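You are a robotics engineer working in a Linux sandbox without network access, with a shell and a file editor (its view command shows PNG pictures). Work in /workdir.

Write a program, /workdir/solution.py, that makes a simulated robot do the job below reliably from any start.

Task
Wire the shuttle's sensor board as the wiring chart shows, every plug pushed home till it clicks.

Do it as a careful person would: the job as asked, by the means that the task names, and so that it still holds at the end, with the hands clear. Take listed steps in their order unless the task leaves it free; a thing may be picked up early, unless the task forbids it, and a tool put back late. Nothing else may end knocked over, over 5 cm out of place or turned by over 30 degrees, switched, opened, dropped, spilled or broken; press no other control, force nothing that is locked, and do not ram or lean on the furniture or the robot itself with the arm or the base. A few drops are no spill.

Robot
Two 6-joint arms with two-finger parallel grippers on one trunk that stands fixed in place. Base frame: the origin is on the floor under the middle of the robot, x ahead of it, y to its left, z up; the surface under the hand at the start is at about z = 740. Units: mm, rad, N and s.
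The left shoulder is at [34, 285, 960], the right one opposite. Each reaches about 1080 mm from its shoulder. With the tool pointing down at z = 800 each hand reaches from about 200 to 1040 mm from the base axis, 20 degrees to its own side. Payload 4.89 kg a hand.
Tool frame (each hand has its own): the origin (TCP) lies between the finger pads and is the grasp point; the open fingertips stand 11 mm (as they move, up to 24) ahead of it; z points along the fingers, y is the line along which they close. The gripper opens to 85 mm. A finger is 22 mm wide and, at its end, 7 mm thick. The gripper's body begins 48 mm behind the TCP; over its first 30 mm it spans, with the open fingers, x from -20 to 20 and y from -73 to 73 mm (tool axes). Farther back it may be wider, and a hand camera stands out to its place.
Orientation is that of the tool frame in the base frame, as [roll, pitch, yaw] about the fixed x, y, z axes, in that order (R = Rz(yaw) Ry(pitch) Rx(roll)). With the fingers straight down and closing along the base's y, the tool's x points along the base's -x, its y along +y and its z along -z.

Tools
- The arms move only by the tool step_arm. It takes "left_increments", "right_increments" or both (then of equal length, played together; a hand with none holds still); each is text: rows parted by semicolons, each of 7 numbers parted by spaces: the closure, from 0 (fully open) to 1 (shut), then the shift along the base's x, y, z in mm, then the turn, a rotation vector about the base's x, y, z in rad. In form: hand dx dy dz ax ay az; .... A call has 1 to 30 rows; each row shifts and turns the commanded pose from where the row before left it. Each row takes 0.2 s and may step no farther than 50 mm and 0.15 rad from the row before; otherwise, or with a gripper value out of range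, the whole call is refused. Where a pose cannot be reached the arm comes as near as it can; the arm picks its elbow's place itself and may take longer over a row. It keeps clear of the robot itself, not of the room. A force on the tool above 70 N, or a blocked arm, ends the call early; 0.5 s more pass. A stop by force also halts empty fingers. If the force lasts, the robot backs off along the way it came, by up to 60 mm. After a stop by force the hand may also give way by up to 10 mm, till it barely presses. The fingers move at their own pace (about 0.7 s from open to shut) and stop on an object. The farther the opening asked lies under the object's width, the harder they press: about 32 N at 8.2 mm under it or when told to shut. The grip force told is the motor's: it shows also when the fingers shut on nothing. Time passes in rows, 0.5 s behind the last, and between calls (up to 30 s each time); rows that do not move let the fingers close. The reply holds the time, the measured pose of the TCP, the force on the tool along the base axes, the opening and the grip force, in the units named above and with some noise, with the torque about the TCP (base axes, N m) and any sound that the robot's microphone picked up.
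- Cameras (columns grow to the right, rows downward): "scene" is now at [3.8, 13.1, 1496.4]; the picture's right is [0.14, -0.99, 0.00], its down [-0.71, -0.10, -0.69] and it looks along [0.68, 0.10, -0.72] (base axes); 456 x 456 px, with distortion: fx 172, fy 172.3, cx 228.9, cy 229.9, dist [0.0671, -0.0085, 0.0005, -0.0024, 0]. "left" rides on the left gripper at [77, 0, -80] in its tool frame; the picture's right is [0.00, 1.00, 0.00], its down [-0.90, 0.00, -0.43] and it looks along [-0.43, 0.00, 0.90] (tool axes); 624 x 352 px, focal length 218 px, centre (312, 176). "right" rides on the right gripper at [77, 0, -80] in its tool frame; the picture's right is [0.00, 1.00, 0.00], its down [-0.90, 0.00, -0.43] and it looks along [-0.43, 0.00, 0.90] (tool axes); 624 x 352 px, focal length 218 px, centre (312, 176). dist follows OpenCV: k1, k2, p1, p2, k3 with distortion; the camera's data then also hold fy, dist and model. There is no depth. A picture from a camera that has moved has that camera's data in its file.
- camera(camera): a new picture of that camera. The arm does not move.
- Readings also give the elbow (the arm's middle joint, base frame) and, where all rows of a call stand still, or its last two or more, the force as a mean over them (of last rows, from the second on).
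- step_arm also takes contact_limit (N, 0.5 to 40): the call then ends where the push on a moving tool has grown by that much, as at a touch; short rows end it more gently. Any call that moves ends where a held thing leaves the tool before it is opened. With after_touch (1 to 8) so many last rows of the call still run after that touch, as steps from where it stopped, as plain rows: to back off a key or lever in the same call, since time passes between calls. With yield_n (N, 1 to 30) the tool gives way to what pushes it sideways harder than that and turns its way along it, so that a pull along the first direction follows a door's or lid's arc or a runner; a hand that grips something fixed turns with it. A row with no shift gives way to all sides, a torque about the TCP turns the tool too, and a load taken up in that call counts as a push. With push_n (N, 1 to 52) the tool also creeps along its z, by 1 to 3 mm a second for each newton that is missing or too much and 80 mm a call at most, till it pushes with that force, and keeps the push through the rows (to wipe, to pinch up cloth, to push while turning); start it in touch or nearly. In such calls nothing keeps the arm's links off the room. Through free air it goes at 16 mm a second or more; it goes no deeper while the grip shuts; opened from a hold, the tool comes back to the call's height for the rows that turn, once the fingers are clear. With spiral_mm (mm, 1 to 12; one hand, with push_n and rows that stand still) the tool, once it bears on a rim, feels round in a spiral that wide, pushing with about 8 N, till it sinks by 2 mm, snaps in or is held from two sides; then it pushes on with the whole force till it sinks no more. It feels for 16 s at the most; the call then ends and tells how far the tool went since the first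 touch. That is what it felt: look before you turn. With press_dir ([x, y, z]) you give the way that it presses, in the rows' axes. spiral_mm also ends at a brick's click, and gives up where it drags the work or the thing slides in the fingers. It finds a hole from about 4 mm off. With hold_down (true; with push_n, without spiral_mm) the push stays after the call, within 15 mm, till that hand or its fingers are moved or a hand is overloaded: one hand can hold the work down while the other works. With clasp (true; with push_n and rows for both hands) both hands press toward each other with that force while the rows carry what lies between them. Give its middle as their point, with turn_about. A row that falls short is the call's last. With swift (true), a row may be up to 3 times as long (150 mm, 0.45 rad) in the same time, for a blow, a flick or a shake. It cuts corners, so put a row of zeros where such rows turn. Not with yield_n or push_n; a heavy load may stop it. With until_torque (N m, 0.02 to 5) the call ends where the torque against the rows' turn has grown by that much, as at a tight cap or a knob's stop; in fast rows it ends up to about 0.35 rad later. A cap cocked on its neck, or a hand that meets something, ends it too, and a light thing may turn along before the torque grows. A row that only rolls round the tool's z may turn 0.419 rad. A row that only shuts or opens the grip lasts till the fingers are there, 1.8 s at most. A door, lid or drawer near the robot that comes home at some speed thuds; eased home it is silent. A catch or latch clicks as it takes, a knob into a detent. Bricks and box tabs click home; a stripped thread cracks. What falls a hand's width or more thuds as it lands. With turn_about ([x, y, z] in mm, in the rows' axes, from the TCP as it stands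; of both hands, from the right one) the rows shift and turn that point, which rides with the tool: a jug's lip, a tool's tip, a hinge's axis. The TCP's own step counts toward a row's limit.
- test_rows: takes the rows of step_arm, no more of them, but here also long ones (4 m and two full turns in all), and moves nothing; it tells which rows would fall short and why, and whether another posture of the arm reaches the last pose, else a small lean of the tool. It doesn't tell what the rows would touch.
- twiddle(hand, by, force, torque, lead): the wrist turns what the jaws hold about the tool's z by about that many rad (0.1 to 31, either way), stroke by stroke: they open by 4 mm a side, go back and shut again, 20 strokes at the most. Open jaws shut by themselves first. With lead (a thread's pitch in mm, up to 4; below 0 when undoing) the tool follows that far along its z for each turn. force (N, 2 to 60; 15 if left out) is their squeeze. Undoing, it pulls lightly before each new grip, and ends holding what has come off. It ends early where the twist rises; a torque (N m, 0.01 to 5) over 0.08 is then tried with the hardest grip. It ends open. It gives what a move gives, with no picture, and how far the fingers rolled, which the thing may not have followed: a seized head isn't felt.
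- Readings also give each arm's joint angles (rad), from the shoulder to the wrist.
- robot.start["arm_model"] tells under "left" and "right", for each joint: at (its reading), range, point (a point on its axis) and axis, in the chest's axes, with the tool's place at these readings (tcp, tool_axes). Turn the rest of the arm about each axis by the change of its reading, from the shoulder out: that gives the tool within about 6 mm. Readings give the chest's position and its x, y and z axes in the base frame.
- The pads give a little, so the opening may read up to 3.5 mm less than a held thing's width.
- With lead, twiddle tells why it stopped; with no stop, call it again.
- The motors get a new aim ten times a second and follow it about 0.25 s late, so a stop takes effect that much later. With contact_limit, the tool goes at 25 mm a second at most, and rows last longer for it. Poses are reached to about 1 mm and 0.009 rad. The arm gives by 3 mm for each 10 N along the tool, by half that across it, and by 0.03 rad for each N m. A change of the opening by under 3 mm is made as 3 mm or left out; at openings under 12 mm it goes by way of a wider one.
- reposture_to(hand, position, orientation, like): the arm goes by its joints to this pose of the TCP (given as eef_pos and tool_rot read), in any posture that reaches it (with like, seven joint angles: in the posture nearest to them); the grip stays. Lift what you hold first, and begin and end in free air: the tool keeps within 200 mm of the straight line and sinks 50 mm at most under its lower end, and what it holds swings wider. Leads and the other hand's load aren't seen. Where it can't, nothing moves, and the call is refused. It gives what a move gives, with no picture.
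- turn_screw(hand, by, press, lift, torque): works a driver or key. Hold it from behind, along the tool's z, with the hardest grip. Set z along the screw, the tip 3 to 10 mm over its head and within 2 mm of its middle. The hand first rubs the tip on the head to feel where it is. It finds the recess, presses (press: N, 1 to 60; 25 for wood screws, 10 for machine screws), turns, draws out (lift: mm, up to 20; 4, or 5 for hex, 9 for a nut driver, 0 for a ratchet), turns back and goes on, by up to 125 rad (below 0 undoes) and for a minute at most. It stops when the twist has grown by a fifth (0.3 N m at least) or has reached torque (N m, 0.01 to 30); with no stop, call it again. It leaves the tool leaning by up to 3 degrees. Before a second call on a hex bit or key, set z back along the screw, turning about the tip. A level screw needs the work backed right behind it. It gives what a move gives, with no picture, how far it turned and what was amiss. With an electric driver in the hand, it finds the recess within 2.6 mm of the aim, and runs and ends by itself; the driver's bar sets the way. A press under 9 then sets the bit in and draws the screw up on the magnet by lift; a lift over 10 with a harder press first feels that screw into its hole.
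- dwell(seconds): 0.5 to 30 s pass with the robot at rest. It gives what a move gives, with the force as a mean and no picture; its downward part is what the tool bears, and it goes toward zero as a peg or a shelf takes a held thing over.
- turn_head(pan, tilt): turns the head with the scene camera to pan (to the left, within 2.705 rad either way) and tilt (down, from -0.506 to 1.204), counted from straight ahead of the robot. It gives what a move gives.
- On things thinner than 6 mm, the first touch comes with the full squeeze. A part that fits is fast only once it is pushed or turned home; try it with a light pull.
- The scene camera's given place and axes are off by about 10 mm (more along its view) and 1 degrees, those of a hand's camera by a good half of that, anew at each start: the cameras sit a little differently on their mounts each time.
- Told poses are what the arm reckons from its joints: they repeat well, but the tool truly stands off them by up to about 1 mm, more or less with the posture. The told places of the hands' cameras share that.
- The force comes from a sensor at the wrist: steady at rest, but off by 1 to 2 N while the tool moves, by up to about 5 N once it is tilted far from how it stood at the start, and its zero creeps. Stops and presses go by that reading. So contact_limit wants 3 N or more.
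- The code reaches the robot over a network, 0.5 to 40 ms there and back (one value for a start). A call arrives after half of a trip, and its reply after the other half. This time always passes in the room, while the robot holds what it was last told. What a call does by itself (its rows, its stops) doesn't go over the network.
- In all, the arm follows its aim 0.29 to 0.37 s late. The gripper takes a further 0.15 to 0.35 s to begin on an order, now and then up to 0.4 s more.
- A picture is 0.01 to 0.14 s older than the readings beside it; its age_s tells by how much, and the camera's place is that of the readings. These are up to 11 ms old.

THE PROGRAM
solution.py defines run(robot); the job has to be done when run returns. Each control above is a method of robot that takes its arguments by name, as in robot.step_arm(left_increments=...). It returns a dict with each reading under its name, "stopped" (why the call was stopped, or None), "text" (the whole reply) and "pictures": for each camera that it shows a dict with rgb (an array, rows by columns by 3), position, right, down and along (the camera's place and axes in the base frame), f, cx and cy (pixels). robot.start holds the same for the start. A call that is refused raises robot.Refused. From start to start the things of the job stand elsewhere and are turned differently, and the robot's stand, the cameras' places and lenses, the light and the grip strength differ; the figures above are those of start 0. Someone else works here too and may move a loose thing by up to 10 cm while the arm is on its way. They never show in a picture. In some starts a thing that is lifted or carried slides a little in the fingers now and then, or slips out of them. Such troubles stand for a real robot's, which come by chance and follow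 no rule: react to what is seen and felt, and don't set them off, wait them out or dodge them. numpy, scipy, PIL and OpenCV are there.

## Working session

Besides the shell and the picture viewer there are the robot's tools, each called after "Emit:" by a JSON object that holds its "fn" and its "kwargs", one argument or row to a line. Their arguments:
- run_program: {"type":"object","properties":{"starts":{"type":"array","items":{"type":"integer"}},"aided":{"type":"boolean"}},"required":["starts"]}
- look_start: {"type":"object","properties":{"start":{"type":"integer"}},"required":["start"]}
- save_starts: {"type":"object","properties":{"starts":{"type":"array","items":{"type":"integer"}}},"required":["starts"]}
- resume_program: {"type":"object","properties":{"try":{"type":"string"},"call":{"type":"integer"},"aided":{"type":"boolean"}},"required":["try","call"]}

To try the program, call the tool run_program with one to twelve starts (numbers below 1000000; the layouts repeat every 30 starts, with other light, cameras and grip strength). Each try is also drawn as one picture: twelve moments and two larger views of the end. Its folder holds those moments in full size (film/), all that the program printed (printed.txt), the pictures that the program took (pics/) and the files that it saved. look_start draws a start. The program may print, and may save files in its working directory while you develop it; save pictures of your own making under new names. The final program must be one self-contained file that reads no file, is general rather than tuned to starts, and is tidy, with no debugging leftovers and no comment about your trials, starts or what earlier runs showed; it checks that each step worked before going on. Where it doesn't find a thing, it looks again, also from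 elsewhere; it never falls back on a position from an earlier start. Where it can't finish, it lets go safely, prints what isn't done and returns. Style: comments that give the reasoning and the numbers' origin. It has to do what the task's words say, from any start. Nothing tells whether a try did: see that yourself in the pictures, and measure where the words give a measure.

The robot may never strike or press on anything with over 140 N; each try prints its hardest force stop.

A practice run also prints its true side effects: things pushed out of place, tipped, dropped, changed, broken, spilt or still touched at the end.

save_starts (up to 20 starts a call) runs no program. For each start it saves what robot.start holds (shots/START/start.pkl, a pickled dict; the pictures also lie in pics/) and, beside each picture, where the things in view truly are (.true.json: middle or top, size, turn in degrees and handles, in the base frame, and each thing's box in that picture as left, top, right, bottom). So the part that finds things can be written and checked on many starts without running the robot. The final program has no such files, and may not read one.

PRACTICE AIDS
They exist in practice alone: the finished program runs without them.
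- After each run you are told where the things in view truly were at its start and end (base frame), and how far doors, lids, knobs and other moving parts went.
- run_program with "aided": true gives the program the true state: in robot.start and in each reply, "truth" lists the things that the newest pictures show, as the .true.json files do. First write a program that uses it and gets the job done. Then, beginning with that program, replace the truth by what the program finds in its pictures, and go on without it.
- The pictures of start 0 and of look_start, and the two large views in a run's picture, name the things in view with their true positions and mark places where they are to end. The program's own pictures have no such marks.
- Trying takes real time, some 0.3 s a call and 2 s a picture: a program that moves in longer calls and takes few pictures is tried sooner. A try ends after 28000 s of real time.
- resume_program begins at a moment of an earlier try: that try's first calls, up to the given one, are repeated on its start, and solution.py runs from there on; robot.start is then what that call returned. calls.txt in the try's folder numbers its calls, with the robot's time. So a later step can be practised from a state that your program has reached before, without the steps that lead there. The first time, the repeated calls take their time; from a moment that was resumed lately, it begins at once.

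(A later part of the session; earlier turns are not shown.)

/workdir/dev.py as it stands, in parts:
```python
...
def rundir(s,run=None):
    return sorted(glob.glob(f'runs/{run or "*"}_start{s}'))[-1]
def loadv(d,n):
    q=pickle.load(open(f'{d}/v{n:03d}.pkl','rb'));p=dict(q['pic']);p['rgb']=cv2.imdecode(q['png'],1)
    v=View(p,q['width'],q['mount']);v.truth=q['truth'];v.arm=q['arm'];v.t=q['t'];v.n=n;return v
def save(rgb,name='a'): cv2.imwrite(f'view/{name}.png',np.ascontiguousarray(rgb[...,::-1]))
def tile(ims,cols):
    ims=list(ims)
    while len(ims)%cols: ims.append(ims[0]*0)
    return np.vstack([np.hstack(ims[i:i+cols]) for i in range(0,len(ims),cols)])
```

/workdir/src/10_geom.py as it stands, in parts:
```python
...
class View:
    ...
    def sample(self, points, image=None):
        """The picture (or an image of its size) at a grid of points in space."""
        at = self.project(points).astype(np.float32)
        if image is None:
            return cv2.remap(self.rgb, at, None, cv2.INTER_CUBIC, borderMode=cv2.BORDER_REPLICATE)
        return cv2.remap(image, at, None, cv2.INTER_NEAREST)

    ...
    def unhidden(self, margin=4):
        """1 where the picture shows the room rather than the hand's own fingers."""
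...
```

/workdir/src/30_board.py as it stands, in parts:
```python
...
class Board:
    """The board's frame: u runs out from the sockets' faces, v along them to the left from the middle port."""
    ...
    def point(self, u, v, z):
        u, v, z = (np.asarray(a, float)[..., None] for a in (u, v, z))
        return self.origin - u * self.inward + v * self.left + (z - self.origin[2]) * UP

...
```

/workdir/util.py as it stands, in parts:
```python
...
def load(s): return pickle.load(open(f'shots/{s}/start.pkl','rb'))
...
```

```bash
cd /workdir && ls && cat src/10_geom.py
```

```text
base.py
build.sh
core.py
dev.py
mont.py
pics
runs
shots
solution.py
src
start0
t1.py
util.py
view
x_collect.py
import cv2
import numpy as np
from scipy import ndimage, optimize
from scipy.spatial.transform import Rotation

UP = np.array([0.0, 0.0, 1.0])
SIDE = {"left": 1, "right": -1}

# The robot, from its description.
TABLE_Z = 740.0
CAMERA_AT = np.array([77.0, 0.0, -80.0])    # in the tool frame
CAMERA_LEAN = 0.4448                        # from the tool's z towards its -x
FULL_OPENING = 85.0
PAD_HALF_WIDTH = 11.0
PAD_THICKNESS = 7.0


# ---------------------------------------------------------------- geometry

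def turn(vector):
    return Rotation.from_rotvec(vector).as_matrix()


def heading(yaw):
    return np.array([np.cos(yaw), np.sin(yaw), 0.0])


def wrap(angle):
    return (angle + np.pi) % (2 * np.pi) - np.pi


def tool_axes(yaw, tilt):
    """Fingers down and leaning by tilt towards yaw; the camera is on the other side."""
    return turn([0, 0, yaw]) @ turn([0, -tilt, 0]) @ np.diag([-1.0, 1.0, -1.0])


def finger_reach(opening):
    """How far the fingertips stand ahead of the TCP: 11 mm open, 24 shut, on a circle between."""
    return 24.3 - 13.3 * (max(opening - 12.0, 0.0) / 73.0) ** 2


class View:
    """A hand camera's picture, with the camera's place corrected for its mount."""

    def __init__(self, picture, opening, mount):
        self.rgb = np.ascontiguousarray(picture["rgb"])
        self.f = picture["f"]
        # The told centre counts from the picture's corner, arrays count from the first pixel's middle.
        self.centre = np.array([picture["cx"], picture["cy"]]) - 0.5
        self.told_origin = np.array(picture["position"], float)
        self.told_axes = Rotation.from_matrix(
            np.array([picture["right"], picture["down"], picture["along"]]).T).as_matrix()
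        s, c = np.sin(CAMERA_LEAN), np.cos(CAMERA_LEAN)
        self.tool = self.told_axes @ np.array([[0, 1, 0], [-c, 0, -s], [-s, 0, c]])
        self.tcp = self.told_origin - self.tool @ CAMERA_AT
        self.opening = opening
        self.set_mount(mount)

    def set_mount(self, mount):
        """mount: the camera's true shift (mm) and turn (rad), in its own axes."""
        self.origin = self.told_origin + self.told_axes @ mount[:3]
        self.axes = self.told_axes @ turn(mount[3:])

    def project(self, points):
        local = (np.asarray(points) - self.origin) @ self.axes
        return self.centre + self.f * local[..., :2] / np.maximum(local[..., 2:], 1.0)

    def rays(self, pixels):
        flat = (np.asarray(pixels, float) - self.centre) / self.f
        return flat @ self.axes[:, :2].T + self.axes[:, 2]

    def sample(self, points, image=None):
        """The picture (or an image of its size) at a grid of points in space."""
        at = self.project(points).astype(np.float32)
        if image is None:
            return cv2.remap(self.rgb, at, None, cv2.INTER_CUBIC, borderMode=cv2.BORDER_REPLICATE)
        return cv2.remap(image, at, None, cv2.INTER_NEAREST)

    def cover(self, mask, points, margin):
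        """Clears the pixels of mask that the convex hull of points hides."""
        hull = cv2.convexHull(np.clip(self.project(points), -5000, 5000).astype(np.int32))
        cv2.fillConvexPoly(mask, hull, 0)
        cv2.polylines(mask, [hull], True, 0, 2 * margin)

    def unhidden(self, margin=4):
        """1 where the picture shows the room rather than the hand's own fingers."""
        mask = np.zeros(self.rgb.shape[:2], np.uint8)
        mask[2:-2, 2:-2] = 1
        half, tip = self.opening / 2, finger_reach(self.opening)
        # Sections through a finger: (z, half its depth, inner y, outer y).
        sections = [(tip, 11, half, half + 8), (tip - 18, 11, half, half + 12),
                    (tip - 38, 13, half, half + 14), (tip - 50, 20, half - 3, half + 26),
                    (-62, 20, 0, 75)]
        for side in (1, -1):
            for pair in zip(sections, sections[1:]):
                corners = [[sx * x, side * y, z] for z, x, *ys in pair for y in ys for sx in (1, -1)]
                self.cover(mask, self.tcp + np.array(corners) @ self.tool.T, margin)
        return mask
```

```bash
cd /workdir && cat src/20_arm.py src/30_board.py
```

```text
# ---------------------------------------------------------------- the arms

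class Arm:
    """One arm. Its aim is a pose of five numbers: the TCP's x, y, z, then yaw and tilt."""

    def __init__(self, robot, name):
        self.robot, self.name, self.side = robot, name, SIDE[name]
        self.reply = robot.start
        self.opening = FULL_OPENING
        self.mount = np.zeros(6)
        self.sounds = []
        self.aim = np.zeros(5)
        self.aim_as_measured()

    def read(self, what):
        return np.array(self.reply[f"{self.name}_{what}"], float)

    @property
    def position(self):
        return self.read("eef_pos")

    @property
    def axes(self):
        return Rotation.from_euler("xyz", self.read("tool_rot")).as_matrix()

    @property
    def width(self):
        return float(self.read("width"))

    @property
    def force(self):
        return self.read("contact_force")

    def aim_as_measured(self):
        self.aim_axes = axes = self.axes
        yaw = self.aim[3] + wrap(np.arctan2(-axes[0, 1], axes[1, 1]) - self.aim[3])
        self.aim = np.r_[self.position, yaw, np.arctan2(axes[:, 2] @ heading(yaw), -axes[2, 2])]

    def text(self, rows):
        closure = 1 - self.opening / FULL_OPENING
        return ";".join(" ".join(f"{v:.5f}" for v in (closure, *row)) for row in rows)

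    def play(self, rows, **options):
        """Plays rows of shift and turn; returns why they were stopped, or None."""
        self.reply = self.robot.step_arm(**{f"{self.name}_increments": self.text(rows)}, **options)
        if self.reply.get("heard"):
            self.sounds.append(self.reply["heard"])
        return self.reply["stopped"]

    def move(self, *poses, stride=40.0, **options):
        """Goes through the poses in rows of stride mm; returns why it was stopped, or None.

        Yaw and tilt change as numbers, so the wrist never takes the way round through its stop.
        """
        steps, last = [], self.aim
        for pose in poses:
            change = np.asarray(pose, float) - last
            # Rows turn at a pace that matches their stride, up to 0.13 rad (0.15 is allowed).
            count = int(np.ceil(max(np.linalg.norm(change[:3]) / stride,
                                    np.linalg.norm(change[3:]) / min(0.13, stride / 150), 1)))
            steps += [last + change * (i + 1) / count for i in range(count)]
            last = steps[-1]
        for first in range(0, len(steps), 30):
            rows = []
            for step in steps[first:first + 30]:
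                axes = tool_axes(*step[3:])
                rows.append(np.r_[step[:3] - self.aim[:3],
                                  Rotation.from_matrix(axes @ self.aim_axes.T).as_rotvec()])
                self.aim, self.aim_axes = step, axes
            stopped = self.play(rows, **options)
            if stopped:
                self.aim_as_measured()
                return stopped
        return None

    def shift(self, by, **options):
        return self.move(self.aim + np.r_[by, 0, 0], **options)

    def trim(self):
        """Takes out what the arm stands off its aim in free air (a stop leaves up to 2 mm)."""
        for _ in range(2):
            error = self.aim[:3] - self.position
            twist = Rotation.from_matrix(self.aim_axes @ self.axes.T).as_rotvec()
            if np.linalg.norm(error) > 8 or (np.linalg.norm(error) < 0.9 and np.linalg.norm(twist) < 0.012):
                return
            self.play([np.r_[error, twist]])

    def set_opening(self, opening):
        self.opening = opening
        self.play([np.zeros(6)])

    def look(self):
        # The picture may be 0.14 s older than the camera's told place, so let the arm come to rest.
        self.play([np.zeros(6)])
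        return View(self.robot.camera(camera=self.name)["pictures"][self.name], self.width, self.mount)

    def rest(self):
        """Up and out to the side, clear of the other arm and of its camera's view."""
        home = np.array([560.0, self.side * 520.0, 1060.0, 0.0, 0.0])
        if np.abs(self.aim - home).max() > 1:
            self.move(np.r_[self.aim[:2], max(self.aim[2], 900.0), self.aim[3:]], home)


# ---------------------------------------------------------------- the board

# The board, measured in close pictures. Its sockets stand in one level row on upright faces.
SOCKET_HEIGHT = 52.0                # over the table
SOCKET_RADII = (4.5, 7.2, 10.0)     # the hole and the two edges of the ring round it
PORT_PITCH = 40.0
PORTS = 5


class Board:
    """The board's frame: u runs out from the sockets' faces, v along them to the left from the middle port."""

    def __init__(self, x, y, z, yaw):
        self.origin, self.yaw = np.array([x, y, z]), yaw
        self.inward, self.left = heading(yaw), heading(yaw + np.pi / 2)
        self.ports = PORT_PITCH * (PORTS // 2 - np.arange(PORTS))   # v of ports 1 to 5
        self.sensors = []                                           # v of the sensors' sockets

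    def point(self, u, v, z):
        u, v, z = (np.asarray(a, float)[..., None] for a in (u, v, z))
        return self.origin - u * self.inward + v * self.left + (z - self.origin[2]) * UP

    def socket(self, v):
        return self.origin + v * self.left

    def place(self, point):
        offset = point - self.origin
        return np.array([-offset @ self.inward, offset @ self.left])

    def pose(self, u, v, z, yaw=0.0, tilt=0.0):
        return np.r_[self.point(u, v, z), self.yaw + yaw, tilt]

    def face(self, v, half_width, half_height, scale, rise=0.0):
        """A grid of points on the faces' plane, as seen from the front, with scale points a mm."""
        across = np.arange(-half_width * scale, half_width * scale + 1) / scale
        down = np.arange(-half_height * scale, half_height * scale + 1) / scale
        return self.point(0.0, v - across[None, :], self.origin[2] + rise - down[:, None])


def ring_score(rgb, scale):
    """How well the edges round each pixel run along a socket's circles, from -1 to 1.

    The faces are white, grey or black and the ring mirrors the room, so only the edges'
    direction counts, not their sign, and their strength only by its root.
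    """
    grey = cv2.GaussianBlur(rgb.astype(np.float32).mean(2), (0, 0), max(0.4 * scale, 0.7))
    slope = cv2.Sobel(grey, -1, 1, 0) + 1j * cv2.Sobel(grey, -1, 0, 1)
    strength = np.sqrt(np.abs(slope) * scale + 1e-6)
    edges = (slope / (np.abs(slope) + 1e-6)) ** 2 * strength
    y, x = np.mgrid[-12 * scale:12 * scale + 1, -12 * scale:12 * scale + 1] / scale
    radius = np.hypot(x, y) + 1e-6
    weight = sum(np.exp(-2 * (radius - r) ** 2) / r for r in SOCKET_RADII)
    weight /= weight.sum()
    kernel = weight * ((x + 1j * y) / radius) ** 2
    agreement = cv2.filter2D(edges.real, -1, kernel.real) + cv2.filter2D(edges.imag, -1, kernel.imag)
    return agreement / (cv2.filter2D(strength, -1, weight) + 1.0)


def row_score(view, board, half_width, leeway):
    """The ring score along the row of sockets, one value a mm from left to right; NaN where unseen."""
    grid = board.face(0.0, half_width, 12 + leeway, 1)
    score = ring_score(view.sample(grid), 1)[12:-12].max(0)
    seen = ndimage.minimum_filter1d(view.sample(grid, view.unhidden(10)).min(0), 25)
    return np.where(seen > 0, score, np.nan)


def find_controller(view):
    """The board's rough frame from five rings at the ports' pitch, and its score."""
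    xs, half = np.arange(700.0, 1050.0, 3.0), 500
    z = TABLE_Z + SOCKET_HEIGHT
    scores = np.nan_to_num([row_score(view, Board(x, 0, z, 0), half, 1) for x in xs])
    scores = ndimage.maximum_filter(scores, (1, 3))
    best, found = 0.0, None
    for yaw in np.arange(-0.32, 0.33, 0.04):
        along = PORT_PITCH * (np.arange(PORTS) - PORTS // 2)
        ports = [ndimage.shift(scores, (v * np.sin(yaw) / 3, v * np.cos(yaw)), order=1) for v in along]
        # The weakest port counts by half, or a row that is one port off would do nearly as well.
        total = (np.mean(ports, 0) + np.min(ports, 0)) / 2
        i, j = np.unravel_index(total.argmax(), total.shape)
        if total[i, j] > best:
            best, found = total[i, j], Board(xs[i], half - j, z, yaw)
    return found, best


def sight_socket(view, board, v, leeway):
    """The pixel of the socket within leeway mm of its expected place, or None."""
    grid = board.face(v, 12 + leeway, 12 + leeway, 3)
    towards = board.socket(v) - view.origin
    distance = np.linalg.norm(towards)
    # The ring must be in view, and at least 9 pixels across in its narrowest direction.
    pixels = 2 * SOCKET_RADII[-1] * view.f / distance * (towards @ board.inward) / distance
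    inner = slice(3 * leeway, -3 * leeway)
    if pixels < 9 or not view.sample(grid, view.unhidden(10))[inner, inner].all():
        return None
    score = ring_score(view.sample(grid), 3)[36:-36, 36:-36]
    i, j = np.unravel_index(score.argmax(), score.shape)
    if score[i, j] < 0.5 or min(i, j) == 0 or max(i, j) == len(score) - 1:
        return None
    down, across = (k + (a - c) / (2 * (a - 2 * b + c)) for k, (a, b, c) in
                    ((i, score[i - 1:i + 2, j]), (j, score[i, j - 1:j + 2])))
    return view.project(board.socket(v + leeway - across / 3) + (leeway - down / 3) * UP)


def adjust(board, views, arms, leeway):
    """Fits the board, its sensors' places and both cameras' mounts to the sockets in views.

    Returns the new board and, for each socket, how many sightings agree with it to a pixel or two.
    """
    rows = np.r_[board.ports, board.sensors]
    sightings = [(view, k, pixel) for _, view in views for k, v in enumerate(rows)
                 if (pixel := sight_socket(view, board, v, leeway)) is not None]

    def apply(x):
        fitted = Board(*x[:4])
        fitted.sensors = list(x[16:])
        for arm, mount in zip(arms, x[4:16].reshape(2, 6)):
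            arm.mount = mount
        for arm, view in views:
            view.set_mount(arm.mount)
        return fitted

    def errors(x):
        fitted = apply(x)
        rows = np.r_[fitted.ports, fitted.sensors]
        # A sighting is good to half a pixel; a mount is known to about 6 mm and 0.01 rad beforehand.
        return np.concatenate([view.project(fitted.socket(rows[k])) - pixel for view, k, pixel in sightings]
                              + [0.5 * x[4:16] / np.tile([6, 6, 6, 0.01, 0.01, 0.01], 2)])

    start = np.r_[board.origin, board.yaw, arms[0].mount, arms[1].mount, board.sensors]
    fit = optimize.least_squares(errors, start, loss="soft_l1", f_scale=0.7, x_scale="jac")
    good = np.linalg.norm(errors(fit.x)[:-12].reshape(-1, 2), axis=1) < 2.0
    counts = np.bincount([k for (_, k, _), ok in zip(sightings, good) if ok], minlength=len(rows))
    return apply(fit.x), counts


def find_sensors(board, views):
    """The v of the five best rings in the row beside the controller, from left to right."""
    half = 520
    scores = np.array([row_score(view, board, half, 3) for _, view in views])
    seen = np.isfinite(scores).sum(0)
    # Half a view's worth of doubt keeps a chance match in one picture from winning.
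    score = np.nansum(ndimage.maximum_filter1d(np.nan_to_num(scores), 5), 0) / (seen + 0.5)
    vs = half - np.arange(len(score))
    score[np.abs(vs) < board.ports[0] + PORT_PITCH] = 0
    found = []
    for _ in range(PORTS):
        found.append(float(vs[score.argmax()]))
        score[np.abs(vs - found[-1]) < PORT_PITCH] = 0
    return sorted(found, reverse=True)


class Unfinished(Exception):
    """The job cannot go on."""


def survey_board(arms):
    """Finds the sockets and calibrates the hand cameras on them."""
    board = None
    for y, z in ((60, 940), (-60, 940), (200, 980), (-200, 980)):
        arm, other = arms if y > 0 else arms[::-1]
        other.rest()
        arm.move([690, y, z, 0, 0.7])
        board, score = find_controller(arm.look())
        if score > 0.5:
            break
    else:
        raise Unfinished("the controller's ports were not found")
    views = []
    for extra in (0.0, 30.0):
        for arm, other in (arms, arms[::-1]):
            other.rest()
            # Views from the front show the sockets best; those turned far to either side, as
            # in picking plugs, tell the camera's mount from the board's place.
            s = arm.side
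            for u, v, z, yaw, tilt in ((120, 20, 880, 0, 0.8), (130, 90, 860, -1.2, 0.15),
                                       (80, 170, 900, 0, 0.1), (130, 140, 860, 1.2, 0.15),
                                       (120, 220, 880, 0, 0.8), (120, 360, 880, 0, 0.6)):
                arm.move(board.pose(u + extra, s * (v + extra), z, s * yaw, tilt))
                views.append((arm, arm.look()))
        board.sensors = []
        board, _ = adjust(board, views, arms, 14)
        board, _ = adjust(board, views, arms, 5)
        board.sensors = find_sensors(board, views)
        for leeway in (7, 3):
            board, counts = adjust(board, views, arms, leeway)
        if counts.min() >= 2:
            return board, views
    raise Unfinished("not all sockets were found")
```

```bash
cd /workdir && cat src/dbg.py build.sh dev.py x_collect.py; ls runs runs/009_start0
```

```text
import json as _json, pickle as _pickle
np.set_printoptions(precision=3,suppress=True,linewidth=200)
_look=Arm.look
_n=[0]
def _dlook(self):
    self.play([np.zeros(6)])
    r=self.robot.camera(camera=self.name)
    v=View(r["pictures"][self.name], self.width, self.mount)
    v.truth=r.get('truth');v.n=_n[0]
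    ok,png=cv2.imencode('.png',v.rgb)
    pic={k:x for k,x in r["pictures"][self.name].items() if k!='rgb'}
    _pickle.dump(dict(pic=pic,png=png,width=self.width,mount=self.mount,arm=self.name,truth=v.truth,t=self.reply['time'],aim=self.aim),open(f'v{_n[0]:03d}.pkl','wb'));_n[0]+=1
    return v
Arm.look=_dlook
_play=Arm.play
_log=open('log.txt','w')
def _dplay(self,rows,**k):
    s=_play(self,rows,**k);r=self.reply
    print(r['time'],self.name,len(rows),k or '','aim',self.aim.round(2),'at',r[self.name+'_eef_pos'],'F',r[self.name+'_contact_force'],'w',self.width,(s or '')[:150],r.get('heard') or '',file=_log,flush=True)
    return s
Arm.play=_dplay
def dbg(*a): print('#',f'v{_n[0]-1}',*a,file=_log,flush=True)
#!/bin/bash
# build.sh [extra files]: joins src/NN_*.py and extras to solution.py
cd /workdir; cat src/[0-9]*.py > core.py; cat core.py "$@" > solution.py
from core import *
import pickle,glob,json
np.set_printoptions(precision=3,suppress=True,linewidth=200)
def rundir(s,run=None):
    return sorted(glob.glob(f'runs/{run or "*"}_start{s}'))[-1]
def loadv(d,n):
    q=pickle.load(open(f'{d}/v{n:03d}.pkl','rb'));p=dict(q['pic']);p['rgb']=cv2.imdecode(q['png'],1)
    v=View(p,q['width'],q['mount']);v.truth=q['truth'];v.arm=q['arm'];v.t=q['t'];v.n=n;return v
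def save(rgb,name='a'): cv2.imwrite(f'view/{name}.png',np.ascontiguousarray(rgb[...,::-1]))
def tile(ims,cols):
    ims=list(ims)
    while len(ims)%cols: ims.append(ims[0]*0)
    return np.vstack([np.hstack(ims[i:i+cols]) for i in range(0,len(ims),cols)])
def run(robot):
    arms=[Arm(robot,'left'),Arm(robot,'right')]
    board,views=survey_board(arms)
    dbg('board',board.origin,board.yaw,np.array(board.sensors),arms[0].mount,arms[1].mount)
    _pickle.dump((board.origin,board.yaw,board.sensors),open('board.pkl','wb'))
    for arm,other in (arms[::-1],arms):
        other.rest();s=arm.side
        arm.move(board.pose(60,s*20,930,0,.9));arm.look()
        T={}
        for v in (170,480):
            arm.move(board.pose(138,s*v,950));w=arm.look()
            for t in w.truth: T[t['name'],tuple(t['centre'])]=t
        for (n,c),t in T.items():
            if 'plug' in n and s*board.place(np.array(c))[1]>0 and c[0]<822:
                c=np.array(c);ends=np.array(T[[k for k in T if k[0]==n.replace('plug','lead')][0]]['corners'])
                d=c-ends[np.linalg.norm(ends-c,axis=1).argmin()];yaw=np.arctan2(d[1],d[0])
                if abs(yaw)>2.3: continue
                arm.opening=32
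                arm.move(np.r_[c[:2]+12*heading(yaw)[:2],845,yaw,.2]);arm.look()
        arm.opening=85;arm.rest()
runs:
002_start1
004_start0
005_start0
006_start0
007_start0
008_start1
008_start19
008_start5
009_start0
009_start1
009_start11
009_start12
009_start19
009_start22
009_start24
009_start5

runs/009_start0:
board.pkl
calls.txt
film
film.png
log.txt
pics
printed.txt
solution.py
v000.pkl
v001.pkl
v002.pkl
v003.pkl
v004.pkl
v005.pkl
v006.pkl
v007.pkl
v008.pkl
v009.pkl
v010.pkl
v011.pkl
v012.pkl
v013.pkl
v014.pkl
v015.pkl
v016.pkl
v017.pkl
v018.pkl
v019.pkl
v020.pkl
v021.pkl
v022.pkl
v023.pkl
v024.pkl
v025.pkl
v026.pkl
```

```bash
cd /workdir && cat > t2.py <<'E'
from dev import *
import os
for s in (0,):
    d=rundir(s,'009')
    n=len(glob.glob(d+'/v*.pkl'))
    ims=[loadv(d,i).rgb for i in range(13,n)]
    save(tile(ims[:9],3))
    v=loadv(d,14)
    for t in v.truth: print(t)
E
python t2.py
```

```text
{'name': 'blue lead', 'centre': [646.0, -72.0, 743.0], 'corners': [[636.0, -306.0, 748.0], [656.0, 163.0, 748.0], [656.0, 163.0, 748.0], [636.0, -306.0, 748.0]], 'top_z': 748.0}
{'name': 'blue plug', 'centre': [658.0, 191.0, 748.0], 'size': [16.0, 16.0, 60.0], 'yaw': 175.0, 'tilt': 90, 'foot_top_z': [738.0, 757.0]}
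{'name': 'blue plug', 'centre': [635.0, -334.0, 748.0], 'size': [16.0, 16.0, 60.0], 'yaw': 0.0, 'tilt': 90, 'foot_top_z': [738.0, 757.0]}
{'name': 'yellow lead', 'centre': [844.0, 63.0, 743.0], 'corners': [[846.0, -172.0, 748.0], [846.0, -172.0, 748.0], [843.0, 298.0, 748.0], [843.0, 298.0, 748.0]], 'top_z': 748.0}
{'name': 'yellow plug', 'centre': [843.0, 326.0, 748.0], 'size': [16.0, 16.0, 60.0], 'yaw': 178.0, 'tilt': 90, 'foot_top_z': [738.0, 757.0]}
{'name': 'yellow plug', 'centre': [846.0, -200.0, 748.0], 'size': [16.0, 16.0, 60.0], 'yaw': 3.0, 'tilt': 90, 'foot_top_z': [738.0, 757.0]}
{'name': 'green lead', 'centre': [786.0, 24.0, 743.0], 'corners': [[789.0, -211.0, 748.0], [789.0, -211.0, 748.0], [783.0, 259.0, 748.0], [783.0, 259.0, 748.0]], 'top_z': 748.0}
{'name': 'green plug', 'centre': [783.0, 287.0, 748.0], 'size': [16.0, 16.0, 60.0], 'yaw': 178.0, 'tilt': 90, 'foot_top_z': [738.0, 757.0]}
{'name': 'green plug', 'centre': [790.0, -239.0, 748.0], 'size': [16.0, 16.0, 60.0], 'yaw': 3.0, 'tilt': 90, 'foot_top_z': [738.0, 757.0]}
{'name': 'white lead', 'centre': [727.0, -85.0, 743.0], 'corners': [[736.0, -319.0, 748.0], [736.0, -319.0, 748.0], [720.0, 150.0, 748.0], [720.0, 150.0, 748.0]], 'top_z': 748.0}
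{'name': 'white plug', 'centre': [719.0, 178.0, 748.0], 'size': [16.0, 16.0, 60.0], 'yaw': 179.0, 'tilt': 90, 'foot_top_z': [738.0, 757.0]}
{'name': 'white plug', 'centre': [737.0, -347.0, 748.0], 'size': [16.0, 16.0, 60.0], 'yaw': 5.0, 'tilt': 90, 'foot_top_z': [738.0, 757.0]}
{'name': 'red lead', 'centre': [679.0, 143.0, 743.0], 'corners': [[695.0, -92.0, 748.0], [695.0, -92.0, 748.0], [664.0, 377.0, 748.0], [664.0, 377.0, 748.0]], 'top_z': 748.0}
{'name': 'red plug', 'centre': [663.0, 405.0, 748.0], 'size': [16.0, 16.0, 60.0], 'yaw': -179.0, 'tilt': 90, 'foot_top_z': [738.0, 757.0]}
{'name': 'red plug', 'centre': [697.0, -119.0, 748.0], 'size': [16.0, 16.0, 60.0], 'yaw': 6.0, 'tilt': 90, 'foot_top_z': [738.0, 757.0]}
{'name': 'wiring chart', 'centre': [1087.0, 43.0, 873.0], 'size': [420.0, 193.0, 265.0], 'yaw': -86.0, 'tilt': 0, 'foot_top_z': [740.0, 1005.0]}
```

View /workdir/view/a.png

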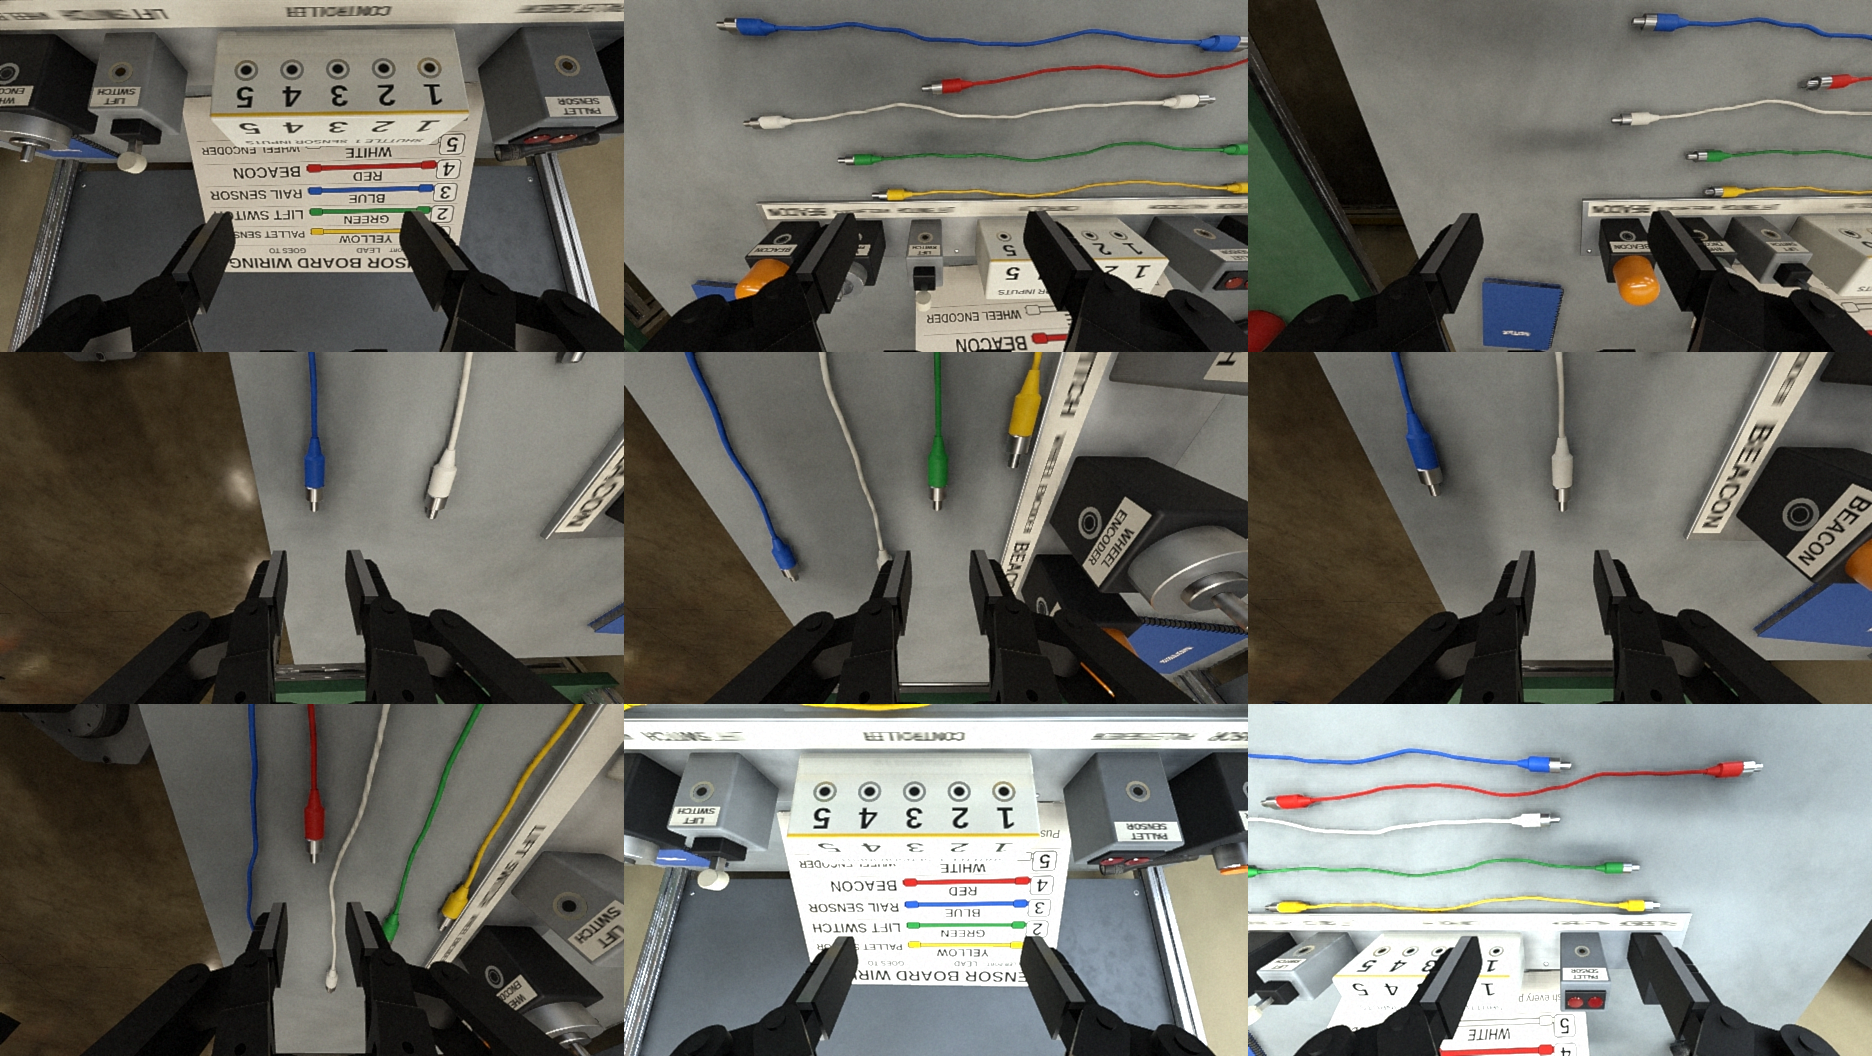

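```bash
cd /workdir && cat >> dev.py <<'E'
def loadb(d):
    o,y,s=pickle.load(open(d+'/board.pkl','rb'));b=Board(*o,y);b.sensors=s;return b
def loadall(d):
    return [loadv(d,i) for i in range(len(glob.glob(d+'/v*.pkl')))]
STARTS=(0,1,5,11,19,22,12,24)
E
cat > t2.py <<'E'
from dev import *
out=[]
for s in STARTS:
    d=rundir(s,'009');b=loadb(d);V=loadall(d)[13:]
    M=[v for v in V if abs(v.tcp[2]-950)<5]
    u,v=np.mgrid[-10:340,740:-800:-1].astype(float)
    g=b.point(u,v,746)
    best=np.full(u.shape,1e9);im=np.zeros(u.shape+(3,),np.uint8)
    for w in M:
        ok=w.sample(g,w.unhidden())>0
        dist=np.linalg.norm(g-w.origin,axis=2)
        m=ok&(dist<best);im[m]=w.sample(g)[m];best[m]=dist[m]
    out.append(im)
save(np.vstack(out[:4]),'a');save(np.vstack(out[4:]),'b')
E
python t2.py
```

```text
(no output)
```

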